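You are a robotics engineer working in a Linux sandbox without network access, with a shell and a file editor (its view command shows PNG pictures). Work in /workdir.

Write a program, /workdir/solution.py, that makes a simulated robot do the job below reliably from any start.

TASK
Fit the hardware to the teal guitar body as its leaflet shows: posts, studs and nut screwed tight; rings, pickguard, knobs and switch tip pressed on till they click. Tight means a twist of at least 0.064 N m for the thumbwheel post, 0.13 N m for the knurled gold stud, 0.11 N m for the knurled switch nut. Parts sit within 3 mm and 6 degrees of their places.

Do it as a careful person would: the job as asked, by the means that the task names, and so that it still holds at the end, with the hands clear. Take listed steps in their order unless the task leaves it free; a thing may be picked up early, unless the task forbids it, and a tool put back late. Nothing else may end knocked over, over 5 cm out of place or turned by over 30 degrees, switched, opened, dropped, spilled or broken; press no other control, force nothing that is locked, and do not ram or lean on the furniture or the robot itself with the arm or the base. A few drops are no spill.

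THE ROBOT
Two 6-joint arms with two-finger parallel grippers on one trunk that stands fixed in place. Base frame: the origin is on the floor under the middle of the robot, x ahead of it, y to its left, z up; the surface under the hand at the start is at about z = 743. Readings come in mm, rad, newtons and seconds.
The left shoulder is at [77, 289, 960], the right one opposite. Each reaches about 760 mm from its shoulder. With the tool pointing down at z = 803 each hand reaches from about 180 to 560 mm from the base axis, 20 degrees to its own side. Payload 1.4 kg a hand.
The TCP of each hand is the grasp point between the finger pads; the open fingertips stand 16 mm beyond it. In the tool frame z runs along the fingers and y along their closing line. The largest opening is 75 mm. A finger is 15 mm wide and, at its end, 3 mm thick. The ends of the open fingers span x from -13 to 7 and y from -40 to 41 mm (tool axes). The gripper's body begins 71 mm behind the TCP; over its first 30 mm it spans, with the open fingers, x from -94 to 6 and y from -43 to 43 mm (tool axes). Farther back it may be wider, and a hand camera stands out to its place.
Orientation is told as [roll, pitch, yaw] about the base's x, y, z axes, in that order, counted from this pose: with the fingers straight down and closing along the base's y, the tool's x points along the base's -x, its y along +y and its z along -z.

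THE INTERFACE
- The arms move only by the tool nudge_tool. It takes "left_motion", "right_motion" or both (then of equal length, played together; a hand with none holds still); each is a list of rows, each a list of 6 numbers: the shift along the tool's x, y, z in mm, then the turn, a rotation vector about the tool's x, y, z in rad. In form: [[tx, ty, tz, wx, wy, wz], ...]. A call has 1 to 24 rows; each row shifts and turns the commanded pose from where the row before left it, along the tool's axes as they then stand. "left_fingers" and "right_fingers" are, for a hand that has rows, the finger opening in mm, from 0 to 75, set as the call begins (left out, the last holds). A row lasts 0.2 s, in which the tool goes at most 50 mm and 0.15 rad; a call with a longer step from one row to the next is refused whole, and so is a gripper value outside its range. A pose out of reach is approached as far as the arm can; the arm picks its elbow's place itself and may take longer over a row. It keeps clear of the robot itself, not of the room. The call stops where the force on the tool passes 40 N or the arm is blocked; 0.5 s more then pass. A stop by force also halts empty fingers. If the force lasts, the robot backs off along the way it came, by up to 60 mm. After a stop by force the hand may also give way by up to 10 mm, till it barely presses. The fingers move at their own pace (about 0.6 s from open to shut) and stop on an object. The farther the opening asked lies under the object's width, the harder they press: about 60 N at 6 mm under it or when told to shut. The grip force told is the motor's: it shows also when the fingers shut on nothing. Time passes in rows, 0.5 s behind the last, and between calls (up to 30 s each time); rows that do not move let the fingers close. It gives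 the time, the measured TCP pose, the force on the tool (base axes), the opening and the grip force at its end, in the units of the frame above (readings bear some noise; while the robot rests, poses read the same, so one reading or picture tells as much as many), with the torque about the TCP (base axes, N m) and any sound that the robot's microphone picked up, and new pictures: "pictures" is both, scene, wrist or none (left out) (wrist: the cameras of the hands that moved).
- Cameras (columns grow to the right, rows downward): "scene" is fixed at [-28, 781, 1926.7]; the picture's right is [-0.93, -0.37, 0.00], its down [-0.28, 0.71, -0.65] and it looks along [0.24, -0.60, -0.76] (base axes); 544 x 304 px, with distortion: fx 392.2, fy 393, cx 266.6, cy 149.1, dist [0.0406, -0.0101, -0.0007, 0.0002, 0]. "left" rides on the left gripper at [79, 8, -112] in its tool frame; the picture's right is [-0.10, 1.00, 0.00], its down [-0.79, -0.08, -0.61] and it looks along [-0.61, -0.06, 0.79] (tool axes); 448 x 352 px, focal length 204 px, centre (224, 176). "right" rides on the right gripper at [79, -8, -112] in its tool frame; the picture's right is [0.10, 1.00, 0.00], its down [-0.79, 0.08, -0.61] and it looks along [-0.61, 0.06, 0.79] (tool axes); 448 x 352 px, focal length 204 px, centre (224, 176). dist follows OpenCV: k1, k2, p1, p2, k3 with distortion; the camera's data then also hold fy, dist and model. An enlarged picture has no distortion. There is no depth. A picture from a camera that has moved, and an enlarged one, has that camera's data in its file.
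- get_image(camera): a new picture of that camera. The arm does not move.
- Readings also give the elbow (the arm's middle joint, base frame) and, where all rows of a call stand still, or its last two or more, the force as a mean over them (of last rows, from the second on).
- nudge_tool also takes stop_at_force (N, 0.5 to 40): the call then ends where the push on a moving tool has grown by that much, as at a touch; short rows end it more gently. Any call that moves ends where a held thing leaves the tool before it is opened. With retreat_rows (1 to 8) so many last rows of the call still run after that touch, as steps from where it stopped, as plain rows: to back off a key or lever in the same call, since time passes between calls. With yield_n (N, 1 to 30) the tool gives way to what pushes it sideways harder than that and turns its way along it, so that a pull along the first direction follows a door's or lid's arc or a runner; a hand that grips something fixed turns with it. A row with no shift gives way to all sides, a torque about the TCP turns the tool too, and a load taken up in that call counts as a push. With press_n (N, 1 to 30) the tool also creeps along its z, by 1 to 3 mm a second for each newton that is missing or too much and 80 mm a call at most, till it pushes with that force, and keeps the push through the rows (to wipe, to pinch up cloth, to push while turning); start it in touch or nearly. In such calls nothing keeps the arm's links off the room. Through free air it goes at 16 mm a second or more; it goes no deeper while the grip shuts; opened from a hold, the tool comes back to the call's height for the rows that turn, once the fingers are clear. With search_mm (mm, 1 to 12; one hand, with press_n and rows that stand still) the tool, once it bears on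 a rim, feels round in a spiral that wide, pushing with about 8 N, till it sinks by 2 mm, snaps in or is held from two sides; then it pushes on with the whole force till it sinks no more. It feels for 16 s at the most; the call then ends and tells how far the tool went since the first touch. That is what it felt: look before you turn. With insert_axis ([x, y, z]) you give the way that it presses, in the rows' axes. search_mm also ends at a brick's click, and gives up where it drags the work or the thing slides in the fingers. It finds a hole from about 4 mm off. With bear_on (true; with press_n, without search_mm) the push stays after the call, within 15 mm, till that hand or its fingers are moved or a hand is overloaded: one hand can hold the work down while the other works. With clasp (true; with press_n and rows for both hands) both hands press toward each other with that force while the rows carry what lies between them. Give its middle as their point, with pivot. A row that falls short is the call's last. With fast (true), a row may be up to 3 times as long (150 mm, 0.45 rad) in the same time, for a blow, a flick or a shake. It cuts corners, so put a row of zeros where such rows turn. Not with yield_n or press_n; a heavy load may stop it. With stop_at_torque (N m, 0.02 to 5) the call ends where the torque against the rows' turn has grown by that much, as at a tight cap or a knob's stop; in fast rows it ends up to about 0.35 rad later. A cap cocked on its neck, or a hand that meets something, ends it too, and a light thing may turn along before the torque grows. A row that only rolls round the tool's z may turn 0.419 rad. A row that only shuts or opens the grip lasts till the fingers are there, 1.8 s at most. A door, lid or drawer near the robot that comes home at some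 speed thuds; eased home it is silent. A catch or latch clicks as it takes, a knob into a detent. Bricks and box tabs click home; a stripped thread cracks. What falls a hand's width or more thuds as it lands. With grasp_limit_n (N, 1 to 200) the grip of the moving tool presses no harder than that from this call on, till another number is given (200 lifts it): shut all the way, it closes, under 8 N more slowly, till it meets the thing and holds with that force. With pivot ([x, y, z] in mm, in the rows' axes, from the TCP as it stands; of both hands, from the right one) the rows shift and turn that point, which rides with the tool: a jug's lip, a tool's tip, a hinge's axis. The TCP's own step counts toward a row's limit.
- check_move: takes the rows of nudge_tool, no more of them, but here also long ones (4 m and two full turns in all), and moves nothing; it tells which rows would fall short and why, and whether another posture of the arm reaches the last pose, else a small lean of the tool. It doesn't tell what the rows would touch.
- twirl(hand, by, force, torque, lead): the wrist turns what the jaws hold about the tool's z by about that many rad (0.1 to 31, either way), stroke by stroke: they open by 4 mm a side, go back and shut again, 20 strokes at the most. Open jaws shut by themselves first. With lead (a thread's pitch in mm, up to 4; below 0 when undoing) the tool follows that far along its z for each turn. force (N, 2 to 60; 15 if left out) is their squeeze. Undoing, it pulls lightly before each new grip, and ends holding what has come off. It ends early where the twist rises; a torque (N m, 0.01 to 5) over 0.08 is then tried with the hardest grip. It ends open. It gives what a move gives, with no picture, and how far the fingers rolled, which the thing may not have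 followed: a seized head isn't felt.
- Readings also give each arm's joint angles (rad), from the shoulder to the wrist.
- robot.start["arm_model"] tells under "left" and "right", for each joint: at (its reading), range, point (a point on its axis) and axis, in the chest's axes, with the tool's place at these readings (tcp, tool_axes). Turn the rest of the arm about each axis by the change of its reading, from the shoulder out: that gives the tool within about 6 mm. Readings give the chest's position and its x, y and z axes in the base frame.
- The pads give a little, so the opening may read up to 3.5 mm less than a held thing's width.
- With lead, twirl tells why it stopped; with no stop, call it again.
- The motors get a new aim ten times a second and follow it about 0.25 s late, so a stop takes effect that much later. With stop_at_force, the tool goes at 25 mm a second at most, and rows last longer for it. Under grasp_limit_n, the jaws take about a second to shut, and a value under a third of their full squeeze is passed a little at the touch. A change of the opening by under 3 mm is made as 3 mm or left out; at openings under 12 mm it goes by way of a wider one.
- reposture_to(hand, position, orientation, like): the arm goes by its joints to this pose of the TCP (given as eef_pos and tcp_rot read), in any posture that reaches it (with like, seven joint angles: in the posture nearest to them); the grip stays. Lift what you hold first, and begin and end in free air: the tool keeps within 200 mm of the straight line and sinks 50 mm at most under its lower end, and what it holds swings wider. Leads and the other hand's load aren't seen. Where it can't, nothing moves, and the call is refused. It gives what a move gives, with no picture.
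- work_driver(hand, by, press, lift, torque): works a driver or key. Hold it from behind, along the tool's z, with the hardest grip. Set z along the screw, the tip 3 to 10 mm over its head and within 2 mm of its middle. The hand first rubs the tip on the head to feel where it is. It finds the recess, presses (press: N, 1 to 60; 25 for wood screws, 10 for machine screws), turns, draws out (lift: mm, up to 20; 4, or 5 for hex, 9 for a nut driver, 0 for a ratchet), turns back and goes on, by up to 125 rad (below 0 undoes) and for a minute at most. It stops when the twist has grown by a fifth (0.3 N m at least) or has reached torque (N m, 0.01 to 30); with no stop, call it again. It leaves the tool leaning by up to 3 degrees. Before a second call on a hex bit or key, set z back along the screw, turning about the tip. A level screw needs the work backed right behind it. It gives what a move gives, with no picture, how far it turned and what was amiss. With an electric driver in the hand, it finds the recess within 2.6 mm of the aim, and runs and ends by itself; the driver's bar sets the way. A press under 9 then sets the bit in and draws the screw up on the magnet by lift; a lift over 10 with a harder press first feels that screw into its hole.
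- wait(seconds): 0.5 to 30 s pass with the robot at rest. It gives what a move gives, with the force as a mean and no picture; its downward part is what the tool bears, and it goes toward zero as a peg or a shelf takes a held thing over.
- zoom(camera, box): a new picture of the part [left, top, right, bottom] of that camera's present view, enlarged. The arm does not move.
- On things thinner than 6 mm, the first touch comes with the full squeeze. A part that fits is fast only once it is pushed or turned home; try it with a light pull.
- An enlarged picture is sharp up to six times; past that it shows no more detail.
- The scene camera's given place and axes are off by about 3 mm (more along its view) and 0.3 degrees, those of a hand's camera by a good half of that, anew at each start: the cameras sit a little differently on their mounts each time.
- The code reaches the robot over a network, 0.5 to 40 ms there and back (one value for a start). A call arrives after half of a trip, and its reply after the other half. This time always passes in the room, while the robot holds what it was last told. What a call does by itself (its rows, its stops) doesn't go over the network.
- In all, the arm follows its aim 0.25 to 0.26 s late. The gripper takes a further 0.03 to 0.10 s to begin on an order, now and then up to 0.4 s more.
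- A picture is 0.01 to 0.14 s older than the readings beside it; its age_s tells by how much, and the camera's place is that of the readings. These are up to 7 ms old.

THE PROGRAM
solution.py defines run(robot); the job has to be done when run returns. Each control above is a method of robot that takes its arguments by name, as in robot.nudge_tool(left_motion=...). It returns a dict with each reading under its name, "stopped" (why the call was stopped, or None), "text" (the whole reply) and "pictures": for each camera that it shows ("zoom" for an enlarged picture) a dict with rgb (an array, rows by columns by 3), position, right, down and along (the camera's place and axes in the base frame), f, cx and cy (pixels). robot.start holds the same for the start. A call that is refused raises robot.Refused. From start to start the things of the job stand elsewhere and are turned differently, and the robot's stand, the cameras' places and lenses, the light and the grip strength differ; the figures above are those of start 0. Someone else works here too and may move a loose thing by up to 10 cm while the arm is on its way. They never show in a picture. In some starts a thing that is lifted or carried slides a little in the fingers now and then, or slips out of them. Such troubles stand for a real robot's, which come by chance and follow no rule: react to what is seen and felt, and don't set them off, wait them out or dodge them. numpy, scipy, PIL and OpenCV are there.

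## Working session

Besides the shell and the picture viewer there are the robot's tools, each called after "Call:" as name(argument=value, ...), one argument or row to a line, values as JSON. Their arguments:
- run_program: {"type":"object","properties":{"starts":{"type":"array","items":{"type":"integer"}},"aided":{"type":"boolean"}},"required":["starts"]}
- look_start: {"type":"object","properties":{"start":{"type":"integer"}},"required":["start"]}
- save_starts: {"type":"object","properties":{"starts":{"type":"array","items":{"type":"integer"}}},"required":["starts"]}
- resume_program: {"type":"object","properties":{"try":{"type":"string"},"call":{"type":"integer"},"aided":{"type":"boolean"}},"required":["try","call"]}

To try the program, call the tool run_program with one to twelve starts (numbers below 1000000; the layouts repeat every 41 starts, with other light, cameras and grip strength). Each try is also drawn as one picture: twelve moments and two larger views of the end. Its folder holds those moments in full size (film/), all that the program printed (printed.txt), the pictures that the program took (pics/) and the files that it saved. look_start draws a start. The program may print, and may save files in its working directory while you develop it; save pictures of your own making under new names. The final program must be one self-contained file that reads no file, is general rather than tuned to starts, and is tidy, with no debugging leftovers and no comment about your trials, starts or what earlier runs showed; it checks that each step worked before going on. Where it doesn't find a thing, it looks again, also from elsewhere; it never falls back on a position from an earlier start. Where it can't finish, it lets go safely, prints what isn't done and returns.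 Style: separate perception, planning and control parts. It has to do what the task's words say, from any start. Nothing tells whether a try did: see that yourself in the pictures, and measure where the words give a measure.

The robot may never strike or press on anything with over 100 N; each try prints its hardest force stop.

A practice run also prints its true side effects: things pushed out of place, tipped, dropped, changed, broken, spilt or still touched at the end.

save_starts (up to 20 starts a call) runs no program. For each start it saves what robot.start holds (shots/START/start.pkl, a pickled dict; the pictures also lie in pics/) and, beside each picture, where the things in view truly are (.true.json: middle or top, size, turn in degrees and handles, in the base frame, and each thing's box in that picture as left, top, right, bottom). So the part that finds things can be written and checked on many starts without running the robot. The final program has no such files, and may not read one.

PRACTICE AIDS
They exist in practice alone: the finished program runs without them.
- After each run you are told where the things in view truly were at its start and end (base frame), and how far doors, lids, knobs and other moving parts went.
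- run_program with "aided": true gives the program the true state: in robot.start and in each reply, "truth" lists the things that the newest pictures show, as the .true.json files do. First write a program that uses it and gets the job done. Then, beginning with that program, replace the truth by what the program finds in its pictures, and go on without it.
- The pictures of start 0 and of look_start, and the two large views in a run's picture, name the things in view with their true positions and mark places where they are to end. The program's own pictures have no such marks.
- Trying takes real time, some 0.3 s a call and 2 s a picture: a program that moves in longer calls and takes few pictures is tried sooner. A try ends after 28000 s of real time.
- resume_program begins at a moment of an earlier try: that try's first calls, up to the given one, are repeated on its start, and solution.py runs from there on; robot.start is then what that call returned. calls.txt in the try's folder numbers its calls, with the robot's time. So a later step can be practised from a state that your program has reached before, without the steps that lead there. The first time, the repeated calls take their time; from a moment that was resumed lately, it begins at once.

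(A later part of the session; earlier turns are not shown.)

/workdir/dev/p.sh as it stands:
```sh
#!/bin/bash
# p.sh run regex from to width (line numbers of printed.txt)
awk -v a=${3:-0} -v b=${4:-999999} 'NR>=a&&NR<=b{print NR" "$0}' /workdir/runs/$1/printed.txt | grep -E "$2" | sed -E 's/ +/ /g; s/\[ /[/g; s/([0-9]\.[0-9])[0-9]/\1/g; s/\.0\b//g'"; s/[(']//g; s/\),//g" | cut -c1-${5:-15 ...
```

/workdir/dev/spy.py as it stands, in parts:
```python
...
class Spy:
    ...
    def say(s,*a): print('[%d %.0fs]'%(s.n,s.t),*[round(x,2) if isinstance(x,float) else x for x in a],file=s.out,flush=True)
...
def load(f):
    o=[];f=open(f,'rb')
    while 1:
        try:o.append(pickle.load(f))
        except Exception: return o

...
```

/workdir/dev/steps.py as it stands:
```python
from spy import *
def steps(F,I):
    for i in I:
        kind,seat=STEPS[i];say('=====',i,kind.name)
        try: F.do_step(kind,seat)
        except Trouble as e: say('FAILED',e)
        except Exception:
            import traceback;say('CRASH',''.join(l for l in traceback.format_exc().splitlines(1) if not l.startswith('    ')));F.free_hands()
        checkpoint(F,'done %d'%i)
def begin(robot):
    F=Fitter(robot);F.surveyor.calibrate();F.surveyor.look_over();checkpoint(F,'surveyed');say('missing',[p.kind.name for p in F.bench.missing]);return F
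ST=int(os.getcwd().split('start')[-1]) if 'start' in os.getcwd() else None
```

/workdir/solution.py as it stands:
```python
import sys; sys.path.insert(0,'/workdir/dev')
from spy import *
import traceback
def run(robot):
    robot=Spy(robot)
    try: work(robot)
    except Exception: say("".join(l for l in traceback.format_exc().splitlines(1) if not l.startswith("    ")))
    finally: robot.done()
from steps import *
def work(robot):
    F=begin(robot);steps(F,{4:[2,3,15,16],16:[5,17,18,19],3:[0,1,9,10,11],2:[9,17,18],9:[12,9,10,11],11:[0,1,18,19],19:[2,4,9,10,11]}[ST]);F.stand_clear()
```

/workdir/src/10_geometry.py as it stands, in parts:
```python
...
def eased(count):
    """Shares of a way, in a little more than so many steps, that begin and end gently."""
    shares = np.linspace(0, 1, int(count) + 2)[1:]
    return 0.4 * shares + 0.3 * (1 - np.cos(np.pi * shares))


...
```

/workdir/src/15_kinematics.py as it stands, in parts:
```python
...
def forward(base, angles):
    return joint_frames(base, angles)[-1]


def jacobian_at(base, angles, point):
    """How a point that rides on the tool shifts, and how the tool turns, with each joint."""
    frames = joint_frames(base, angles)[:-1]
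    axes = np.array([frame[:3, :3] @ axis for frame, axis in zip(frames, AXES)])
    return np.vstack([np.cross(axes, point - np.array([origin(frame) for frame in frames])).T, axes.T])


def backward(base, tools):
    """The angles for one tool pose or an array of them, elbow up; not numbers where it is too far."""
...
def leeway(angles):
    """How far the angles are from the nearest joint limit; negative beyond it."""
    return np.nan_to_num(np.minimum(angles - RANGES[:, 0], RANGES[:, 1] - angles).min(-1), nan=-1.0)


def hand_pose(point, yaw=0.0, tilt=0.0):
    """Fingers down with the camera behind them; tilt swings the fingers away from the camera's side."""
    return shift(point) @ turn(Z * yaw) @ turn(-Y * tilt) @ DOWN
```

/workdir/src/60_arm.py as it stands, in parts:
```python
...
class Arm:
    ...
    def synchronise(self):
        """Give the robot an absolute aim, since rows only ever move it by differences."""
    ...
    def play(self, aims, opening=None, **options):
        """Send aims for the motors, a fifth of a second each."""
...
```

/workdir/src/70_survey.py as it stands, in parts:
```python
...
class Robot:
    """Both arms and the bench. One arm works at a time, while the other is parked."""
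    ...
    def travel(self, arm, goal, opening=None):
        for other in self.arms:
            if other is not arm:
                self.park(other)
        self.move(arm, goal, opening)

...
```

```bash
cd /workdir && dev/p.sh 024_start2 '.' 35 70 130; echo; dev/p.sh 024_start2 '.' 176 250 130
```

```text
35 plan thumbwheel post n 1 total 1.1 pick 0 put 1.1 left tilt -0.1 -0.1 from [445.3 205 752.8 ] to 0 [407.6 -120.1 775.6] mins [0
36 part 18 sup 0.8 hue 1 merit 0.8 moved [-3.4 -0.4 -3.6] lean 0 foot -5
37 plan thumbwheel post n 1 total 1.2 pick 0.1 put 1.1 left tilt -0.1 -0.1 from [441.9 204.6 749.1] to 0 [407.6 -120.1 775.6] mins
38 settle 0 [-0 0.2 0.1 -0.1 -0 0] 0.1
39 part 5 sup 0.7 hue 0.8 merit 0.7 moved [0.1 -0.3 -0.2] lean 0 foot -5.3
40 take 26 [0 -0 -0] [0.6 -0.8 0.3]
41 settle 0 [0.2 -0 -0.9 -0 0.1 0.3] 1.1
42 settle 1 [-0.3 -1.4 0 -0.8 0.1 -0.3] 1.2
43 settle 2 [0 0.1 -0 -0.8 0.1 0] 0.4
44 part 5 sup 0.7 hue 0.9 merit 0.7 moved [0.1 -0.1 0.5] lean 0 foot -4.7
45 take 0 [0.1 0 0.4] [0.1 -0.7 -0.2]
46 closed 15.1 17.2 [-0.5 0 0.2]
47 grip sup 0.7 change [-0 0.2 -0 0.2 0.5 0.1] y [-0.4 -0 11.5 ]
48 grip sup 0.7 change [-0 0. 0 0 0 -0] y [-0.4 -0 11.5 ]
49 body sup 0.9 moved [-0.8 -1.7 -0.1] [-0.5 0 -0] sd [0 0 0.1 ]
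50 at [1.2 1.8 23.3 0.7 -0.3 0.3] F [1.1 -0.2 -0.5 ] open 15.1
51 grip sup 0.8 change [-0. -0 0 0 -0 -0] y [-0.4 -0 11.4]
52 body sup 0.9 moved [-0.3 0.6 -0.6] [-0.4 0.1 -0] sd [0 0 0]
53 at [-0.3 -0.1 10.3 0.2 0.1 0.1] F [-1.4 2.1 0.1] open 15.1
54 settle 0 [0.9 -0.6 1.2 -0.2 0 -0.1] 1.6
55 settle 1 [0.2 -0.2 -1.8 -0.3 -0.1 -1.2] 2.1
56 settle 2 [-1.4 1.4 -1 -0 0.2 -0.9 ] 3.3
57 settle 3 [-1.5 2 3.1 -0 0.4 1.5 ] 7.4
58 settle 4 [0.7 -1.3 -0.5 -0.8 -0.1 0.9 ] 3.4
59 settle 5 [-0.4 1.6 -1 0. 0.3 1.9] 2.9
60 grip sup 0.8 change [0 -0 0 0 -0 0. ] y [-0.4 -0 11.4]
61 body sup 0.9 moved [-0.2 -0.4 0.5] [-0.2 0.2 -0] sd [0 0 0]
62 at [-1. 1.5 10.4 0.6 0 -1.2] F [4.9 -5. -1.1] open 15.1
63 settle 0 [0.7 -2.4 1.1 -0.6 0.2 1.2] 4.5
64 settle 1 [-0.9 0.3 -3 -0.1 -0. -1.1] 1.8
65 settle 2 [-0 0.4 -1.6 -0.2 -0.4 -1.5] 1.1
66 settle 3 [-0.5 0.1 0.9 -0.5 -0.5 -1.6] 1.8
67 settle 4 [-0.4 0.2 -2.6 -0.3 -0.2 -0.3] 1.6
68 settle 5 [-1.2 1.2 -2.9 -0 0.1 0.3] 2.2
69 grip sup 0.7 change [0 -0 0 -0 -0 -0. ] y [-0.4 -0 11.4 ]
70 body sup 0.9 moved [0.6 -0.3 0.5] [-0.2 0.1 -0] sd [0 0 0]

176 part 18 sup 0.7 hue 1 merit 0.7 moved [-1.5 -2.1 0] lean 0 foot -0.9
177 plan thumbwheel post n 1 total 0 pick 0 put 0 left tilt -0 -0 from [240.6 213.8 753.2] to 0 [333.2 -119.7 776.8] mins [0. 0.6]
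178 settle 0 [0.3 4.7 -3.8 0.3 -0.7 -0.4] 2.6
179 settle 1 [-0.4 3.9 -3.2 0.1 -0.3 -0.4] 2.1
180 settle 2 [-0.9 3.1 -3 0.2 -0.3 -0.5] 1.8
181 settle 3 [-0.4 2.6 -2.7 0.1 -0.4 -0.5 ] 1.5
182 settle 4 [0 1. -1.7 -0.1 -0.2 -0.3 ] 0.6
183 part 5 sup 0.8 hue 0.9 merit 0.8 moved [-1.3 -0.3 -0.1] lean 0 foot -1.1
184 take 26 [-1.2 0.6 -1.9] [0.6 -1. -0.2]
185 settle 0 [1.2 1.7 -2.8 -0.1 -0.2 0.2 ] 3.9
186 settle 1 [2.1 -0.1 0.3 -0.4 -0.8 -0] 1.7
187 settle 2 [0.5 1.3 -0.2 -0.2 -0.6 -0.5 ] 1.1
188 settle 3 [2.7 1. -0.4 0. -1.4 -0.8] 2.3
189 settle 4 [-0.9 1.1 -1 -0.2 -0.6 -0.8] 1.7
190 part 5 sup 0.7 hue 0.6 merit 0.6 moved [-0.8 -0. 0.7] lean 0 foot -0.4
191 take 0 [0.2 0.8 0.4] [-2. 2.1 -0.3]
192 closed 15.1 17.2 [-1.1 0.7 0.1]
193 slid? 0.7 0.7
194 grip sup 0.7 change [-0 -0.1 -0.2 0.8 0.4 -0.2] y [0.2 -0 10.9]
195 grip sup 0.8 change [-0 0 0 -0 0.1 -0.2] y [0.2 -0 10.8]
196 body sup 0.9 moved [-1.2 -2.7 -1.2] [0 -0 -0.2] sd [0 0 0]
197 at [1.5 -3.2 20.9 -0.1 -0.4 0.4] F [0.7 -0.8 0.8] open 15.1
198 grip sup 0.8 change [-0 0 0.1 -0 0 -0] y [0.3 -0 10.7]
199 body sup 0.9 moved [0 0.1 0.3] [0.1 -0 0] sd [0 0 0]
200 at [-0.4 1.7 13.9 0.3 -0.1 -0.2] F [0.8 0.1 0.4] open 15.1
201 settle 0 [1.8 0.5 -2.3 0 -0.3 0.2] 4.8
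202 settle 1 [0. 0.3 1 -0.6 -0.4 -1.7] 1.6
203 settle 2 [-3.5 3.5 -8.8 -0 0.1 -0.5] 6.1
204 settle 3 [-0.9 2.7 -3.6 -0.4 -0.5 2] 4
205 settle 4 [0.2 -0.9 3.4 -0.8 -0.6 1.8] 2.2
206 settle 5 [-2.9 3.9 -5.8 0 -0.1 2.2] 6.5
207 grip sup 0.8 change [0 0 -0 0 -0. -0] y [0.3 -0 10.8 ]
208 body sup 0.8 moved [0.2 0.1 -0.7] [0.1 -0 -0. ] sd [0 0 0]
209 at [-2.6 -0.6 16.3 -0.1 -0.4 -5.9] F [-1.7 2. 0.2] open 15.1
210 settle 0 [-1.3 1.2 -4.7 -0.4 -0.1 5.9] 2.6
211 settle 1 [-0.3 0.9 -2.6 -0.6 -0.5 6.2] 1.7
212 settle 2 [0 0.4 0.3 -0.4 -0.5 2.6] 1.1
213 settle 3 [-1.3 -0 -2.9 -0.5 -0.3 3] 2.7
214 settle 4 [-0.3 2.8 -4.5 -0.2 -1 2.5 ] 4.2
215 settle 5 [-0.2 0.3 0.5 -0.4 -0.6 2.4] 1.4
216 grip sup 0.8 change [-0 -0 -0 -0 0 -0] y [0.3 -0 10.8]
217 body sup 0.8 moved [0.3 0.4 -0.4] [0.2 -0 0] sd [0 0 0]
218 at [-6.9 -0.3 21.7 0.1 0.5 -3.5] F [-0.3 0.5 -1. ] open 15.1
219 settle 0 [-3.2 5.1 -10.1 0.5 0.1 3.5] 7.4
220 settle 1 [-1.8 2.6 -4.5 -0.3 -0.4 6.8] 4
221 settle 2 [0.2 -0.3 2.1 -0.5 -0.5 4.3] 1.5
222 settle 3 [-2.8 3.4 -6.1 0.1 -0 4.5] 5.7
223 settle 4 [-2.4 3.4 -2.4 -0.1 -0.2 7.9] 6.8
224 settle 5 [0.6 0 2.1 -0.5 -0.8 5] 1.9
225 grip sup 0.8 change [-0 -0. -0. -0. 0 -0] y [0.3 -0 10.8]
226 body sup 0.8 moved [-0.1 0.4 0.1] [0.2 0 -0] sd [0 0 0]
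227 at [-6.7 -1 20.8 0.1 0.3 -5.6] F [-3.2 3.2 -0.1] open 15.1
228 grip sup 0.8 change [-0 0.1 0.1 0 0 -0] y [0.4 -0 10.7 ]
229 body sup 0.8 moved [-0.9 -0.7 0.2] [0.2 -0.1 -0.2] sd [0 0 0]
230 at [-3 -0.6 8.2 0.9 -1.3 -5.5] F [-4.9 5.7 1.2] open 15.1
231 MISSED
232 grip sup 0.8 change [0 -0 -0 -0 -0 -0] y [0.3 -0 10.7]
233 body sup 0.8 moved [0.8 0 0.5] [0.2 -0 0.2] sd [0 0 0]
234 at [-3.5 -1.9 17 -0.1 0.2 0] F [2.9 -2.2 -0.6] open 15.1
235 settle 0 [-2.9 1.3 -5.4 0.1 0.2 -0] 4.6
236 settle 1 [-0.3 2.2 -5.2 0.2 -0.5 1.2 ] 3.6
237 settle 2 [-0.3 0.9 -1 -0.3 -0.6 1.5 ] 1.6
238 settle 3 [-1. 1.9 -1.3 -0.2 -0.5 2.3] 3.6
239 settle 4 [-1.2 1.6 -1.2 -0.3 -0.5 4.4] 3.4
240 settle 5 [-1.1 1.5 -1 -0.3 -0.4 6.5] 3.3
241 grip sup 0.8 change [-0 0 0 -0 0 -0] y [0.3 -0 10.7]
242 body sup 0.8 moved [-0.2 -0.5 0.2] [0 -0 -0] sd [0 0 0]
243 at [-2.9 -1.3 13 0. -0.6 -8.8] F [-2. 1.7 -0.3] open 15.1
244 settle 0 [-2.1 1.2 -1.4 -0.5 -0.3 8.7] 4.1
245 settle 1 [-0.3 1.1 0.7 -0.2 -0.6 6.6] 2.9
246 settle 2 [-2.6 2.8 -7.6 0.1 0 8.4] 4.8
247 settle 3 [-1.2 3 -3.7 0 -0.5 10] 4.7
248 settle 4 [0.5 -0.8 2.1 -0.3 -0.7 7.6] 1.5
249 settle 5 [-1.3 1.6 -1.7 -0 -0.3 7.2] 3.2
250 grip sup 0.8 change [0 -0 -0 -0 0 -0] y [0.3 -0 10.8]
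```

```bash
cd /workdir && for s in 11 16 19; do echo == $s; dev/p.sh 024_start$s 'plan|TROUBLE|sweep|Stopp|drag' 0 99999 190 | cut -c1-190 | sed -E 's/total.*put [0-9.inf]+//' | head -40; done
```

```text
== 11
35 plan thumbwheel post n 698  left tilt 0 -0 from [437.8 160.2 750. ] to 521 [446. 201. 748.8] mins [0. 2.9] [1 0. ]
37 plan thumbwheel post n 698  left tilt 0 -0 from [435.3 161.3 748] to 521 [446. 201. 748.8] mins [0. 2.9] [1 0. ]
50 plan thumbwheel post n 698  left tilt -0.6 0.9 from [438.6 216.6 748.3] to 0 [409.5 -119.3 776.7] mins [0.3 4.8] [1 0. ]
52 plan thumbwheel post n 698  left tilt 0.8 -0.7 from [439.1 215.7 749.7] to 499 [402. -26. 785.3] mins [0.2 4.2 ] [1 0. ]
54 plan thumbwheel post n 698  left tilt 0.7 -0.7 from [438.9 214.7 746.3] to 499 [402. -26. 785.3] mins [0.3 3.9] [1 0. ]
67 plan thumbwheel post n 1  right tilt 0 -0 from [398.8 -24.5 798.9 ] to 0 [409.5 -119.3 776.7] mins [0. 0.] [1 0. ]
69 plan thumbwheel post n 1  right tilt 0 -0 from [400.4 -23.7 801.9] to 0 [409.5 -119.3 776.7] mins [0. 0.] [1 0. ]
71 plan thumbwheel post n 1  right tilt 0 -0 from [400.3 -23.8 801.7] to 0 [409.5 -119.3 776.7] mins [0. 0.] [1 0. ]
104 sweep right 0 4.1
159 plan thumbwheel post n 1  right tilt -0 0 from [226.1 176.5 755] to 0 [335.1 -120.1 776.2] mins [0. 0.1] [0.1 0. ]
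161 plan thumbwheel post n 1  right tilt -0 0 from [223.6 177.9 758] to 0 [335.1 -120.1 776.2] mins [0. 0] [0.1 0. ]
163 TROUBLE the right arm: right hand out of reach, approached as far as the arm can [fit_part, 67 fetch, 97 take, 54 straddle, 38 glide, 204 follow, 166 play, 147)]
166 plan thumbwheel post n 1  right tilt 0 -0 from [225.4 176.4 754.6] to 0 [336.2 -120.6 775.9] mins [0. 0] [0.1 0. ]
168 plan thumbwheel post n 1  right tilt -0 -0 from [224 177.5 758.2] to 0 [336.2 -120.6 775.9] mins [0. 0] [0.1 0. ]
170 TROUBLE the right arm: right hand out of reach, approached as far as the arm can [fit_part, 67 fetch, 97 take, 54 straddle, 38 glide, 204 follow, 166 play, 147)]
173 plan thumbwheel post n 1  right tilt 0 -0 from [225.3 176.2 754.3] to 0 [335 -119.7 777.3] mins [0. 0] [0.1 0. ]
175 plan thumbwheel post n 1  right tilt -0 -0 from [223.9 177.7 758.3 ] to 0 [335 -119.7 777.3] mins [0. 0] [0.1 0. ]
177 TROUBLE the right arm: right hand out of reach, approached as far as the arm can [fit_part, 67 fetch, 97 take, 54 straddle, 38 glide, 204 follow, 166 play, 147)]
180 plan thumbwheel post n 1  right tilt 0 -0 from [225.4 176.3 754.5] to 0 [335.2 -119.8 777.4] mins [0. 0] [0.1 0. ]
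182 plan thumbwheel post n 1  right tilt -0 -0 from [224.1 177.8 758.4] to 0 [335.2 -119.8 777.4] mins [0. 0] [0.1 0. ]
184 TROUBLE the right arm: right hand out of reach, approached as far as the arm can [fit_part, 67 fetch, 97 take, 54 straddle, 38 glide, 204 follow, 166 play, 147)]
187 plan thumbwheel post n 1  right tilt 0 -0 from [225.3 176.4 754.3] to 0 [335.4 -119.9 777.2] mins [0. 0] [0.1 0. ]
189 plan thumbwheel post n 1  right tilt -0 -0 from [224.5 177.9 759] to 0 [335.4 -119.9 777.2] mins [0. 0] [0.1 0. ]
191 TROUBLE the right arm: right hand out of reach, approached as far as the arm can [fit_part, 67 fetch, 97 take, 54 straddle, 38 glide, 204 follow, 166 play, 147)]
194 plan thumbwheel post n 1  right tilt 0 -0 from [225.2 176.4 754.5] to 0 [335.7 -119.8 777.6] mins [0. 0] [0.1 0. ]
196 plan thumbwheel post n 1  right tilt -0 -0 from [223.7 177.7 758.4] to 0 [335.7 -119.8 777.6] mins [0. 0] [0.1 0. ]
198 TROUBLE the right arm: right hand out of reach, approached as far as the arm can [fit_part, 67 fetch, 97 take, 54 straddle, 38 glide, 204 follow, 166 play, 147)]
201 plan thumbwheel post n 1  right tilt 0 -0 from [225.4 176.5 754.4] to 0 [335.7 -119.5 777.4] mins [0. 0] [0.1 0. ]
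203 plan thumbwheel post n 1  left tilt -0 -0 from [223.9 177.5 758.3] to 0 [335.7 -119.5 777.4] mins [0. 0] [0.1 0. ]
205 TROUBLE the left arm: left hand out of reach, approached as far as the arm can [fit_part, 67 fetch, 91 approach, 111 approach, 30 travel, 19 move, 32 follow, 166 play, 147)]
208 plan thumbwheel post n 1  right tilt 0 -0 from [225.4 176.1 754.3] to 0 [335.6 -120.7 777.9] mins [0. 0] [0.1 0. ]
210 plan thumbwheel post n 1  right tilt -0 -0 from [224 178.3 758.9] to 0 [335.6 -120.7 777.9] mins [0. 0] [0.1 0. ]
212 TROUBLE the right arm: right hand out of reach, approached as far as the arm can [fit_part, 67 fetch, 91 approach, 111 approach, 30 travel, 19 move, 32 follow, 166 play, 147)]
215 Stopping: a thumbwheel post could not be fitted.
== 16
35 plan thumbwheel post n 1  left tilt -0 0 from [368.9 399.6 755.8] to 0 [457.9 34.9 777.3] mins [0. inf] [0. 0.3]
37 plan thumbwheel post n 1  left tilt 0 0 from [369.4 395.4 754.1] to 0 [457.9 34.9 777.3] mins [0. inf] [0. 0.3]
39 plan thumbwheel post n 1  left tilt 0 0 from [368.4 397 752] to 0 [457.9 34.9 777.3] mins [0. inf] [0. 0.3]
78 sweep left 0 4.1
138 plan thumbwheel post n 1  left tilt 0 -0 from [254.6 446 756] to 0 [382.8 28.7 777.7] mins [0. inf] [0. 0.]
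140 plan thumbwheel post n 1  left tilt -0 -0 from [252.6 446.5 754.2] to 0 [382.8 28.7 777.7] mins [0. inf] [0. 0.]
142 plan thumbwheel post n 1  left tilt -0 -0 from [252.9 445.3 755.5] to 0 [382.8 28.7 777.7] mins [0. inf] [0. 0.]
176 sweep left 0 4.1
238 plan tailpiece n 1  left tilt 0 0 from [558.4 307.2 744.9] to 0 [419.1 80.5 785.5] mins [0 inf] [0. 1.8]
240 plan tailpiece n 1  left tilt 0 0 from [556.5 303.5 745. ] to 0 [419.1 80.5 785.5] mins [0.1 inf] [0. 1.8]
282 plan gold stud n 1  left tilt 0 0 from [498.8 235.5 748.5] to 0 [460 82.4 775.5] mins [0. inf] [0 1.5]
284 plan gold stud n 1  left tilt 0 0 from [497.7 232. 752] to 0 [460 82.4 775.5] mins [0. inf] [0 1.5]
321 sweep left 0 4.1
461 TROUBLE the gold stud is not seated [fit_part, 82)]
467 sweep left 0.1 1.1
493 plan gold stud n 1  left tilt -0.1 -0.1 from [611.2 279.5 749.2 ] to 0 [378.8 80.3 774.8] mins [0.7 inf] [0. 0.4]
495 plan gold stud n 1  left tilt -0.1 -0.1 from [611.6 274.9 752] to 0 [378.8 80.3 774.8] mins [0.7 inf] [0. 0.4]
541 sweep left 0 4.1
852 TROUBLE the hands have no room to turn the gold stud [fit_part, 79 screw, 233 best_sweep, 330)]
858 sweep left 0.3 0.8
939 drag bridge -2 [-65.8 4.7 0. ] tilt 0.8 side -0.5 [-16.5 10.7 8.5]
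941 drag bridge -0.9 [-60 27.4 0. ] tilt 0.9 side -0.5 [-14.9 17.3 8.1]
944 plan bridge n 85  left tilt 0.7 0.7 from [701.3 279.6 744] to 1 [542. 454. 740.9] mins [4.5 inf] [0 0.7 ]
946 plan bridge n 85  left tilt 0.7 0.7 from [699.9 277.5 746. ] to 1 [542. 454. 740.9] mins [4.5 inf] [0 0.7 ]
965 plan bridge n 1  left tilt -0 0 from [540.1 460 747.5] to 0 [421.5 33.1 793.7] mins [0 inf] [0 0.7 ]
967 plan bridge n 1  left tilt -0 0 from [539 460.3 747] to 0 [421.5 33.1 793.7] mins [0 inf] [0 0.7 ]
1024 plan black humbucker n 127  right tilt -0.5 -0.5 from [286.3 -497.6 750.3] to 105 [322. -316. 740.9] mins [inf 2.7] [0.2 0.1]
1026 plan black humbucker n 127  right tilt -0.5 -0.5 from [284.4 -495.2 753.3] to 105 [322. -316. 740.9] mins [inf 2.7] [0.2 0.1]
1048 TROUBLE the black humbucker is not where it was [fit_part, 67 fetch, 97 take, 54 straddle, 41 sight_part, 15)]
1051 plan black humbucker n 127  right tilt -0.5 -0.5 from [292.3 -503.3 752.4] to 105 [322. -316. 740.9] mins [inf 2.8] [0.2 0.1]
1053 plan black humbucker n 127  right tilt -0.5 -0.5 from [293.5 -501.8 753.6] to 105 [322. -316. 740.9] mins [inf 2.8] [0.2 0.1]
1087 plan black humbucker n 1  right tilt 0 0 from [307.4 -311.8 750.5] to 0 [423.7 -11.8 773.7] mins [4.8 0. ] [0.2 0.1]
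1089 plan black humbucker n 1  right tilt 0.1 0 from [310.6 -312.9 748.2] to 0 [423.7 -11.8 773.7] mins [4.4 0] [0.2 0.1]
1173 plan silver humbucker n 1  right tilt 0 0 from [282 -388.2 746.4] to 0 [423.2 -66.6 772.6] mins [5.8 0] [1.7 0]
1175 plan silver humbucker n 1  right tilt 0 0 from [278.9 -385.8 748.4 ] to 0 [423.2 -66.6 772.6] mins [6.2 0] [1.7 0]
1286 plan cream humbucker n 127  right tilt -0.6 -0.6 from [448.3 -494.6 755.1 ] to 99 [322. -316. 740.9] mins [inf 2.2] [4.5 0. ]
1288 plan cream humbucker n 127  right tilt -0.6 -0.6 from [446.2 -498.4 753.1] to 99 [322. -316. 740.9] mins [inf 3.] [4.5 0. ]
1315 plan cream humbucker n 1  right tilt -0 0 from [313.2 -312.9 751] to 0 [423.4 -124. 772.5] mins [4.3 0. ] [4.5 0. ]
1317 plan cream humbucker n 1  right tilt 0 0 from [315.5 -314.4 748.7] to 0 [423.4 -124. 772.5] mins [4.4 0. ] [4.5 0. ]
1404 TROUBLE the cream humbucker sticks on its way down [fit_part, 70 insert, 174)]
== 19
35 plan thumbwheel post n 1  left tilt -0.3 -0.3 from [374.9 244.6 756.9 ] to 0 [456.3 -120.6 778.1] mins [0. 2] [2 0. ]
37 plan thumbwheel post n 1  left tilt -0.3 -0.3 from [374 241 753.3 ] to 0 [456.3 -120.6 778.1] mins [0. 2] [2 0. ]
93 sweep right 0 4.1
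151 plan thumbwheel post n 1  left tilt -0 -0 from [448.8 304.6 756.1] to 0 [382.8 -121 777.7] mins [0. inf] [0.3 0. ]
153 plan thumbwheel post n 1  left tilt -0 -0 from [447.6 303 753. ] to 0 [382.8 -121 777.7] mins [0. inf] [0.3 0. ]
193 TROUBLE the left arm: left hand out of reach, approached as far as the arm can [fit_part, 70 insert, 170 enter, 148 aim, 138 settle, 193 step, 174 play, 147)]
199 plan thumbwheel post n 1  right tilt 0 -0 from [311.5 -75.2 801.7] to 0 [383.4 -120.5 778.1] mins [0. 0.] [0.5 0. ]
201 plan thumbwheel post n 1  right tilt 0 -0 from [310.8 -76. 801.5] to 0 [383.4 -120.5 778.1] mins [0. 0.] [0.5 0. ]
240 sweep right 0 4.1
296 plan tailpiece n 55  left tilt 0.8 0.8 from [733 76.5 746.2] to 42 [384. 324. 741.7] mins [11.2 inf] [1.4 0. ]
298 drag tailpiece 1.2 [-62 22.5 0. ] tilt 0.9 side 0.8 [-29.6 1.5 8.1]
300 drag tailpiece 1.1 [-62. 22.6 0. ] tilt 0.9 side 0.8 [-25.1 5.5 8.7]
303 plan tailpiece n 55  left tilt 0.7 0.7 from [687.7 94.8 744.5] to 37 [384. 324. 741.7] mins [5.4 inf] [1.4 0. ]
305 plan tailpiece n 55  left tilt 0.7 0.7 from [685.8 94 745.6] to 37 [384. 324. 741.7] mins [5.4 12.3] [1.4 0. ]
330 TROUBLE the fingers missed the tailpiece [fit_part, 67 fetch, 97 take, 56 check_grip, 50)]
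333 plan tailpiece n 55  left tilt 0.7 0.7 from [703.4 89.8 745.2] to 38 [384. 324. 741.7] mins [6.1 inf] [1.5 0. ]
335 plan tailpiece n 55  left tilt 0.7 0.7 from [702.4 88.8 745.9] to 38 [384. 324. 741.7] mins [6.1 inf] [1.5 0. ]
367 TROUBLE the tailpiece is not where it was [fit_part, 67 fetch, 99 put_down, 86 sight_part, 15)]
371 plan tailpiece n 1  left tilt 0.1 0.1 from [397.9 343.8 746.3] to 0 [419.4 -71.7 786.5] mins [0 8.9] [1.5 0. ]
373 plan tailpiece n 1  left tilt 0.1 0.1 from [397.7 342.1 746.6] to 0 [419.4 -71.7 786.5] mins [0 8.9] [1.5 0. ]
375 plan tailpiece n 1  left tilt 0.1 0.1 from [398 341.5 746.3] to 0 [419.4 -71.7 786.5] mins [0 8] [1.5 0. ]
701 TROUBLE the tailpiece does not go in [fit_part, 70 insert, 170 enter, 153)]
707 plan tailpiece n 1  left tilt 0.1 0.1 from [256.2 202.3 747.7] to 0 [420.4 -73.2 785.3] mins [0 0.5] [1.6 0. ]
709 plan tailpiece n 1  left tilt 0.1 0.1 from [255.1 201.6 747.2] to 0 [420.4 -73.2 785.3] mins [0. 0.5] [1.6 0. ]
768 plan gold stud n 1  left tilt 0.3 0.4 from [495.3 168.2 750.9] to 0 [460.3 -72.4 775] mins [0. 2.3] [1.7 0]
770 plan gold stud n 1  left tilt 0.3 0.4 from [492.6 167.1 752.7] to 0 [460.3 -72.4 775] mins [0. 2.2] [1.7 0]
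772 plan gold stud n 1  left tilt 0.3 0.4 from [493.7 166.8 752.6] to 0 [460.3 -72.4 775] mins [0. 2.2] [1.7 0]
801 TROUBLE the fingers missed the gold stud [fit_part, 67 fetch, 97 take, 56 check_grip, 50)]
805 plan gold stud n 626  left tilt 0.7 -0.4 from [483.8 212.8 750.9] to 0 [461 -71.9 776.1] mins [2.1 inf] [1.7 0]
807 plan gold stud n 626  left tilt 0.8 -0.3 from [483.4 212.5 744.6] to 0 [461 -71.9 776.1] mins [3.7 inf] [1.7 0]
825 TROUBLE the gold stud is not where it was [fit_part, 67 fetch, 97 take, 54 straddle, 41 sight_part, 15)]
828 plan gold stud n 625  left tilt 0.7 -0.4 from [481.5 213.1 749.2] to 0 [460.6 -71.5 777.4] mins [7. inf] [1.7 0]
830 plan gold stud n 625  left tilt 0.7 -0.3 from [482.4 211.1 742.8] to 0 [460.6 -71.5 777.4] mins [1.6 inf] [1.7 0]
978 TROUBLE the gold stud sticks on its way down [fit_part, 70 insert, 174)]
985 plan gold stud n 1  left tilt 0.3 0.3 from [543.1 282.6 751.2] to 0 [460.3 -72 777.4] mins [0. inf] [1.7 0]
987 plan gold stud n 1  left tilt 0.3 0.3 from [542.4 283.2 752.8] to 0 [460.3 -72 777.4] mins [0. inf] [1.7 0]
1028 sweep right 0 4.1
1205 TROUBLE the hands have no room to turn the gold stud [fit_part, 79 screw, 233 best_sweep, 330)]
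1211 sweep right 0 1
1240 plan gold stud n 609  left tilt 0 -3.1 from [473.3 5.1 801.9] to 0 [379.9 -71.1 774.2] mins [0 0.1] [0.2 0]
```

```bash
cd /workdir && cat dev/head.txt - > solution.py <<'E'
from steps import *
def rows_to(arm,poses):
    P=np.array([forward(arm.base,arm.aim),*poses]);st=np.linalg.inv(P[:-1])@P[1:]
    return np.c_[st[:,:3,3],Rotation.from_matrix(st[:,:3,:3]).as_rotvec()].tolist()
def work(robot):
    R=Robot(robot);L=R.left
    R.travel(L,hand_pose([330,100,900]))
    for z in (755,800,880):
      for x in (200,230,280,330,400,460):
        ys=np.arange(100,-360,-20);P=[hand_pose([x,y,z],np.arctan2(y-300,x-60)) for y in ys]
        r=robot.check_move(left_motion=rows_to(L,P));say('CM',x,z,'my limit',[int(y) for y,p in zip(ys,P) if leeway(backward(L.base,p))<0][:1],r['text'][:420].replace('\n',' | '))
    for x,y in [(330,50),(330,-20),(330,-70),(330,-120),(407,-120),(460,-120),(280,-70),(330,50)]:
        p=hand_pose([x,y,850],np.arctan2(y-300,x-60))
        try:
            R.travel(L,p);say('AT',x,y,(L.aim-L.motors)*1e3,L.motors,robot.last['left_elbow'])
            for k in range(5):
                L.play([L.aim]);say('   still',(L.aim-L.motors)*1e3)
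            for k in range(4):
                L.play([L.aim+(-1)**k*0.02*np.ones(6)]);say('   wig',(L.aim-L.motors)*1e3)
        except Trouble as e: say('T',e,robot.last['text'][:600])
E
```

```text
(no output)
```

Call:
run_program(
  starts=[2],
  aided=true,
)

```text
start 2: the program ran to its end; ended at 52 s after 72 calls; force stops 0; side effects: none; picture: runs/025_start2/film.png
truly, at the start (base frame, mm): cream humbucker middle [243.0, -538.0, 751.0], turned 46.0 degrees; silver humbucker middle [257.0, -460.0, 751.0], turned 84.0 degrees; black humbucker middle [214.0, -632.0, 751.0], turned -169.0 degrees; saddle bridge middle [487.0, 80.0, 746.0], turned -60.0 degrees; gold tailpiece middle [349.0, 303.0, 747.0], turned -37.0 degrees; round switch plate middle [394.0, -560.0, 746.0], turned -158.0 degrees; thumbwheel post middle [247.0, 211.0, 755.0], turned -153.0 degrees; thumbwheel post middle [450.0, 198.0, 755.0], turned -109.0 degrees; knurled gold stud middle [628.0, 120.0, 753.0], turned 104.0 degrees; knurled gold stud middle [234.0, 164.0, 753.0], turned 67.0 degrees; pickup ring middle [607.0, -468.0, 744.0], turned -55.0 degrees; pickup ring middle [380.0, -548.0, 744.0], turned -119.0 degrees; pickup ring middle [377.0, -662.0, 744.0], turned 84.0 degrees; cream pickguard middle [486.0, -515.0, 755.0], turned -90.0 degrees; amber volume knob middle [532.0, 302.0, 748.0], turned 174.0 degrees; amber volume knob middle [469.0, 142.0, 748.0], turned -126.0 degrees
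truly, at the end (base frame, mm): cream humbucker middle [243.0, -538.0, 751.0], turned 46.0 degrees; silver humbucker middle [257.0, -460.0, 751.0], turned 84.0 degrees; black humbucker middle [214.0, -632.0, 751.0], turned -169.0 degrees; saddle bridge middle [487.0, 80.0, 746.0], turned -60.0 degrees; gold tailpiece middle [349.0, 303.0, 747.0], turned -37.0 degrees; round switch plate middle [394.0, -560.0, 746.0], turned -158.0 degrees; thumbwheel post middle [247.0, 211.0, 755.0], turned -153.0 degrees; thumbwheel post middle [450.0, 198.0, 755.0], turned -109.0 degrees; knurled gold stud middle [628.0, 120.0, 753.0], turned 104.0 degrees; knurled gold stud middle [234.0, 164.0, 753.0], turned 67.0 degrees; pickup ring middle [607.0, -468.0, 744.0], turned -55.0 degrees; pickup ring middle [380.0, -548.0, 744.0], turned -119.0 degrees; pickup ring middle [377.0, -662.0, 744.0], turned 84.0 degrees; cream pickguard middle [486.0, -515.0, 755.0], turned -90.0 degrees; amber volume knob middle [532.0, 302.0, 748.0], turned 174.0 degrees; amber volume knob middle [469.0, 142.0, 748.0], turned -126.0 degrees
```

```bash
cd /workdir && grep -E 'CM' runs/025_start2/notes.txt | cut -c1-330 | sed -n '1,3p;7,9p'; grep -vE 'CM' runs/025_start2/notes.txt | cut -c1-200 | grep -vE 'still' | head -50
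```

```text
[5 6s] CM 200 755 my limit [-180] left hand would fall short: row 1, 2, 3, 4, 5, 6, 7, 8, 9, 10, 11, 12, 13, 14, 15, 16, 17, 18, 19, 20, 21, 22, 23 (row 1: the arm would meet the robot's body; short by 23.0 mm and 0.105 rad; no clear posture reaches the last pose from here)
[6 6s] CM 230 755 my limit [-180] left hand would fall short: row 13, 14, 15, 16, 17, 18, 19, 20, 21, 22, 23 (row 13: the arm would meet the other arm; short by 6.0 mm and 0.0 rad; no clear posture reaches the last pose from here)
[7 6s] CM 280 755 my limit [-140] left hand would fall short: row 14, 15, 16, 17, 18, 19, 20, 21, 22, 23 (row 14: the arm can't take that pose from this posture; short by 20.0 mm and 0.017 rad; no clear posture reaches the last pose from here)
[11 6s] CM 200 800 my limit [-180] left hand would fall short: row 1, 2, 3, 4, 5, 6, 7, 8, 9, 10, 11, 12, 13, 14, 15, 16, 17, 18, 19, 20, 21, 22, 23 (row 1: the arm would meet the robot's body; short by 17.0 mm and 0.087 rad; no clear posture reaches the last pose from here)
[12 6s] CM 230 800 my limit [-160] left hand would fall short: row 13, 14, 15, 16, 17, 18, 19, 20, 21, 22, 23 (row 13: the arm would meet the other arm; short by 21.0 mm and 0.017 rad; no clear posture reaches the last pose from here)
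[13 6s] CM 280 800 my limit [-140] left hand would fall short: row 13, 14, 15, 16, 17, 18, 19, 20, 21, 22, 23 (row 13: the arm would meet the other arm; short by 16.0 mm and 0.017 rad; no clear posture reaches the last pose from here)
[23 10s] AT 330 50 [ -4.04  16.17 -14.53  -9.45   6.79  -3.54] [-0.75  0.62  1.53  0.99  0.   -0.  ] [187.0, 182.1, 1175.0]
[29 14s]    wig [ 5.65 14.61 -4.95  9.94  6.45  4.27]
[30 15s]    wig [ -5.03  -5.48 -14.77  -6.06  -8.2   -9.05]
[31 16s]    wig [ 9.78 14.67  2.73  9.15  0.95  1.64]
[32 16s]    wig [-5.15 -5.51 -7.74 -7.54 -7.23 -4.93]
[33 18s] AT 330 -20 [ -2.35  20.41 -29.95  22.2   -9.    -0.27] [-0.87  0.83  1.19  1.13  0.    0.01] [197.0, 135.9, 1139.1]
[39 23s]    wig [ 11.71  19.97 -14.96  24.58   5.51   3.69]
[40 24s]    wig [ -2.55  -0.08 -29.86  10.61  -6.79  -5.56]
[41 24s]    wig [11.68 19.17 -5.21 18.11  4.07 -2.28]
[42 25s]    wig [ -3.05  -1.45 -12.77  -2.59  -5.28  -7.56]
[43 27s] AT 330 -70 [-6.26  5.35  4.36 -0.79  5.61 -2.74] [-0.94  1.07  0.74  1.34  0.   -0.01] [208.0, 97.2, 1087.0]
[49 32s]    wig [ 7.02 13.13  9.78 -4.06  9.79  6.48]
[50 32s]    wig [ -6.18  -8.06  -0.22 -13.8   -3.39  -7.82]
[51 33s]    wig [ 7.41  7.81  4.77 -0.3   5.43  2.59]
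[52 34s]    wig [ -6.23 -11.07   9.91 -13.89  -5.46  -2.77]
[52 34s] T a pose is out of the left arm's reach t: 34.0
left_eef_pos: [330.0, -65.7, 843.2]
left_tcp_rot: [0.014, 0.03, -0.946]
left_contact_force: [-0.2, 1.8, -0.2]
left_moment: [0.01, 0.0, 0.01]
left_opening: 75.0
left_finger_force: 0.1
left_joint angles: [0.941, 1.086, 0.0, 0.73, 1.356, 1.585, -0.005]
left_elbow: [209.0, 94.9, 1083.0]
right_eef_pos: [268.2, -312.5, 959.3]
right_tcp_rot: [-0.007, -0.003, 0.0]
right_contact_force: [0.6, 0.3, 0.3]
right_moment: [-0.01, -0.01, 0.01]
right_opening: 75.0
right_finger_force: 0.1
right_joint angles: [-0.045, -0.073, 0.0, 1.977, 1.234, 1.578, -0.045]
right_elbow: [61.0, -299.9, 1223.0]
left joint
[52 34s] T a pose is out of the left arm's reach t: 34.0
left_eef_pos: [330.0, -65.7, 843.2]
left_tcp_rot: [0.014, 0.03, -0.946]
left_contact_force: [-0.2, 1.8, -0.2]
left_moment: [0.01, 0.0, 0.01]
left_opening: 75.0
left_finger_force: 0.1
left_joint angles: [0.941, 1.086, 0.0, 0.73, 1.356, 1.585, -0.005]
left_elbow: [209.0, 94.9, 1083.0]
right_eef_pos: [268.2, -312.5, 959.3]
right_tcp_rot: [-0.007, -0.003, 0.0]
right_contact_force: [0.6, 0.3, 0.3]
right_moment: [-0.01, -0.01, 0.01]
right_opening: 75.0
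right_finger_force: 0.1
right_joint angles: [-0.045, -0.073, 0.0, 1.977, 1.234, 1.578, -0.045]
right_elbow: [61.0, -299.9, 1223.0]
```

```bash
cd /workdir && grep -E 'still|AT' runs/025_start2/notes.txt | cut -c1-100;  grep -E 'CM' runs/025_start2/notes.txt | sed -E 's/left hand would fall short: row ([0-9]+)[^(]*/\1/; s/; no clear.*//' | cut -c1-150
```

```text
[23 10s] AT 330 50 [ -4.04  16.17 -14.53  -9.45   6.79  -3.54] [-0.75  0.62  1.53  0.99  0.   -0.  ]
[24 10s]    still [ -4.12  15.54 -14.31  -9.53   6.79  -3.46]
[25 11s]    still [ -4.03  15.41 -14.1   -9.62   6.79  -3.55]
[26 12s]    still [ -4.03  15.41 -14.1   -9.62   6.79  -3.55]
[27 13s]    still [ -3.94  15.28 -13.89  -9.7    6.79  -3.64]
[28 13s]    still [ -3.75  15.16 -13.69  -8.78   6.79  -2.83]
[33 18s] AT 330 -20 [ -2.35  20.41 -29.95  22.2   -9.    -0.27] [-0.87  0.83  1.19  1.13  0.    0.01
[34 19s]    still [ -2.28  20.23 -29.64  22.06  -9.    -0.33]
[35 20s]    still [ -2.6   20.24 -29.65  22.07  -7.     0.48]
[36 21s]    still [ -2.53  20.07 -29.33  21.94  -7.     0.41]
[37 21s]    still [ -2.53  20.07 -29.33  21.94  -7.     0.41]
[38 22s]    still [ -1.46  19.89 -29.02  21.8   -7.     0.34]
[43 27s] AT 330 -70 [-6.26  5.35  4.36 -0.79  5.61 -2.74] [-0.94  1.07  0.74  1.34  0.   -0.01] [208
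[44 28s]    still [-6.26  5.35  4.36 -0.79  5.61 -2.74]
[45 29s]    still [-6.18  5.58  3.71 -0.38  5.61 -2.82]
[46 30s]    still [-6.18  5.58  3.71 -0.38  5.61 -2.82]
[47 30s]    still [-6.1   5.82  3.26 -0.16  5.61 -2.9 ]
[48 31s]    still [-6.1   5.82  3.26 -0.16  5.61 -2.9 ]
[53 36s] AT 280 -70 [ -4.47 -28.05  24.08 -18.51  -5.     1.87] [-1.04  0.89  1.05  1.2  -0.    0.01
[54 37s]    still [ -4.47 -28.02  23.22 -18.68  -5.     1.87]
[55 38s]    still [ -4.38 -27.89  22.98 -18.57  -5.     1.78]
[56 38s]    still [ -4.38 -27.89  22.98 -18.57  -5.     1.78]
[57 39s]    still [ -4.29 -27.75  22.74 -18.47  -5.     1.69]
[58 40s]    still [ -4.29 -27.75  22.74 -18.47  -5.     1.69]
[63 45s] AT 330 50 [  6.78 -22.42  16.3  -13.16   1.62  -1.55] [-0.75  0.63  1.52  1.    0.01 -0.01]
[64 46s]    still [  6.69 -22.29  16.09 -13.08   1.62  -1.46]
[65 46s]    still [  6.69 -22.29  16.09 -13.08   1.62  -1.46]
[66 47s]    still [  6.61 -22.16  14.88 -13.     1.62  -1.37]
[67 48s]    still [  6.61 -22.16  14.88 -13.     1.62  -1.37]
[68 49s]    still [  5.61 -22.16  14.88 -13.     1.62  -1.37]
[5 6s] CM 200 755 my limit [-180] 1(row 1: the arm would meet the robot's body; short by 23.0 mm and 0.105 rad
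[6 6s] CM 230 755 my limit [-180] 13(row 13: the arm would meet the other arm; short by 6.0 mm and 0.0 rad
[7 6s] CM 280 755 my limit [-140] 14(row 14: the arm can't take that pose from this posture; short by 20.0 mm and 0.017 rad
[8 6s] CM 330 755 my limit [-120] 12(row 12: the arm can't take that pose from this posture; short by 9.0 mm and 0.0 rad
[9 6s] CM 400 755 my limit [-60] 9(row 9: the arm can't take that pose from this posture; short by 5.0 mm and 0.0 rad
[10 6s] CM 460 755 my limit [0] 6(row 6: the arm can't take that pose from this posture; short by 14.0 mm and 0.017 rad
[11 6s] CM 200 800 my limit [-180] 1(row 1: the arm would meet the robot's body; short by 17.0 mm and 0.087 rad
[12 6s] CM 230 800 my limit [-160] 13(row 13: the arm would meet the other arm; short by 21.0 mm and 0.017 rad
[13 6s] CM 280 800 my limit [-140] 13(row 13: the arm would meet the other arm; short by 16.0 mm and 0.017 rad
[14 6s] CM 330 800 my limit [-120] 12(row 12: joint 4 at its end (1 is at the shoulder); short by 15.0 mm and 0.017 rad
[15 6s] CM 400 800 my limit [-60] 9(row 9: joint 4 at its end (1 is at the shoulder); short by 12.0 mm and 0.017 rad
[16 6s] CM 460 800 my limit [20] 6(row 6: joint 4 at its end (1 is at the shoulder); short by 20.0 mm and 0.035 rad
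[17 6s] CM 200 880 my limit [-160] 14(row 14: joint 4 at its end (1 is at the shoulder); short by 18.0 mm and 0.017 rad
[18 6s] CM 230 880 my limit [-140] 13(row 13: the arm would meet the other arm; short by 24.0 mm and 0.017 rad
[19 6s] CM 280 880 my limit [-120] 12(row 12: joint 4 at its end (1 is at the shoulder); short by 10.0 mm and 0.017 rad
[20 6s] CM 330 880 my limit [-80] 11(row 11: joint 4 at its end (1 is at the shoulder); short by 21.0 mm and 0.017 rad
[21 6s] CM 400 880 my limit [-20] 8(row 8: joint 4 at its end (1 is at the shoulder); short by 22.0 mm and 0.035 rad
[22 6s] CM 460 880 my limit [60] 4(row 4: joint 4 at its end (1 is at the shoulder); short by 20.0 mm and 0.035 rad
```

```bash
cd /workdir/dev && cat > d60.py <<'E'
from spy import *
C=load('/workdir/runs/025_start2/calls.pkl')
N={int(l.split()[0][1:]):l for l in open('/workdir/runs/025_start2/notes.txt') if l[0]=='[' and ('wig' in l or 'AT' in l or 'still' in l)}
base=np.array([60,300,959.9])
for n,name,kw,dt,r in C:
    if n in N and (name=='nudge_tool') and ('still' not in N[n] or n%5==0):
        q=np.array(r['left_joint angles']);m=np.array([-q[0],q[1],q[3],q[4],q[5]-np.pi/2,q[6]])
        J=jacobian_at(base,m,np.array(r['left_eef_pos']));w=np.r_[r['left_contact_force'],np.array(r['left_moment'])*1e3]
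        print(n,N[n].split('[')[2].split(']')[0],'|',(-J.T@w/STIFFNESS*1e3).round(0), r.get('left_mean force'))
E
python d60.py
```

```text
23  -4.04  16.17 -14.53  -9.45   6.79  -3.54 | [ -0.  -4. -11. -67.   1.  -2.] [-1.85, 1.96, -0.16]
25  -4.03  15.41 -14.1   -9.62   6.79  -3.55 | [ -1.  -5. -11. -58.  -3.   1.] [-1.33, 1.86, 0.45]
29  5.65 14.61 -4.95  9.94  6.45  4.27 | [ 3.  3.  8. 48. 11. -0.] None
30  -5.03  -5.48 -14.77  -6.06  -8.2   -9.05 | [ -2.  -5.  -6. -21.  -5.   0.] None
31  9.78 14.67  2.73  9.15  0.95  1.64 | [ -1.  -2.  -6. -38.  -4.   7.] None
32 -5.15 -5.51 -7.74 -7.54 -7.23 -4.93 | [  2.  -5. -14. -81.   7.  -2.] None
33  -2.35  20.41 -29.95  22.2   -9.    -0.27 | [  0.  -7. -13. -78.   0.   2.] [-2.45, 3.07, -0.32]
35  -2.6   20.24 -29.65  22.07  -7.     0.48 | [ -4.  -5. -13. -82. -19.   4.] [-1.81, 2.52, -0.43]
39  11.71  19.97 -14.96  24.58   5.51   3.69 | [ 4.  7.  8. 26. 18. -3.] None
40  -2.55  -0.08 -29.86  10.61  -6.79  -5.56 | [ -3.  -3. -10. -71. -11.   4.] None
41 11.68 19.17 -5.21 18.11  4.07 -2.28 | [ 1.  2.  7. 45.  4. -3.] None
42  -3.05  -1.45 -12.77  -2.59  -5.28  -7.56 | [  -2.  -10.  -18. -102.   -8.   -2.] None
43 -6.26  5.35  4.36 -0.79  5.61 -2.74 | [ 2.  1. -0. -7.  4. -7.] [-0.62, 1.1, 0.09]
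45 -6.18  5.58  3.71 -0.38  5.61 -2.82 | [ -1.  -2.  -4. -32.  -5.   1.] [-0.51, 0.44, 0.29]
49  7.02 13.13  9.78 -4.06  9.79  6.48 | [ 0. -1. -1. -9. -4.  3.] None
50  -6.18  -8.06  -0.22 -13.8   -3.39  -7.82 | [  -3.  -16.  -21. -126.   -9.    0.] None
51  7.41  7.81  4.77 -0.3   5.43  2.59 | [ 6.  9. 10. 49. 19. -5.] None
52  -6.23 -11.07   9.91 -13.89  -5.46  -2.77 | [ -5.  -3.  -5. -37. -15.   3.] None
53  -4.47 -28.05  24.08 -18.51  -5.     1.87 | [-0.  7. 12. 69. -1.  1.] [2.37, -3.67, 0.1]
55  -4.38 -27.89  22.98 -18.57  -5.     1.78 | [ -4.   5.   9.  55. -17.   2.] [1.78, -2.52, -0.13]
59  6.86 -6.82  0.81  2.44  5.46  5.54 | [  1.   8.  18. 116.   1.  -2.] None
60  -6.98 -24.53  -5.71 -12.75  -7.92  -1.62 | [-1. -9. -6. -6. -3. -4.] None
61  6.59 -4.97 12.17  5.2   1.8   3.81 | [ -3.   3.  13. 104. -10.   2.] None
62  -6.82 -25.01  -1.27  -7.18  -4.92  -6.78 | [ 2.  1.  4. 37.  2.  1.] None
63   6.78 -22.42  16.3  -13.16   1.62  -1.55 | [-2.  2.  8. 47. -6.  2.] [2.29, -2.12, -0.17]
65   6.69 -22.29  16.09 -13.08   1.62  -1.46 | [ 8.  6. 12. 60. 24. -8.] [1.49, -2.28, 0.27]
69  1.03 -2.96 13.02 -0.92  6.2   8.2  | [-1. -2. -1.  4. -2.  2.] None
70 -12.15 -20.57  -3.28 -13.91  -1.95   0.38 | [ -2.  -8. -13. -49.  -6.   1.] None
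71  2.51 -0.33 13.26 -1.35  2.77  3.22 | [-0.  4. 13. 77. -1.  0.] None
72  -8.58 -13.3   -6.72 -11.25  -7.4   -4.19 | [ -7.  -3.   3.  36. -23.   4.] None
```

```bash
cd /workdir && cat dev/head.txt - > solution.py <<'E'
from steps import *
def work(robot):
    R=Robot(robot);L=R.left
    def P(r,z=850): return hand_pose([60+r*np.cos(-.7),300+r*np.sin(-.7),z],-.7)
    R.travel(L,P(300))
    def rep(t): say(t,((L.aim-L.motors)*1e3)[:5].round(0))
    for r in (300,400,470):
        for d in (-30,15):
            a=backward(L.base,P(r+d));b=backward(L.base,P(r))
            L.play(np.linspace(L.aim,a,10)[1:]);L.play([a+(b-a)*s for s in eased(10)]+[b]);rep('ARRIVE %d %d'%(r,d))
            L.play([b]*10);rep('  zeros')
            L.play([b+1e-4*(-1)**k for k in range(20)]+[b]);rep('  tiny')
            for _ in range(2): L.play([b+ROLL*.05*(-1)**k for k in range(12)]+[b]);rep('  roll')
            L.synchronise();rep('  sync')
E
```

```text
(no output)
```

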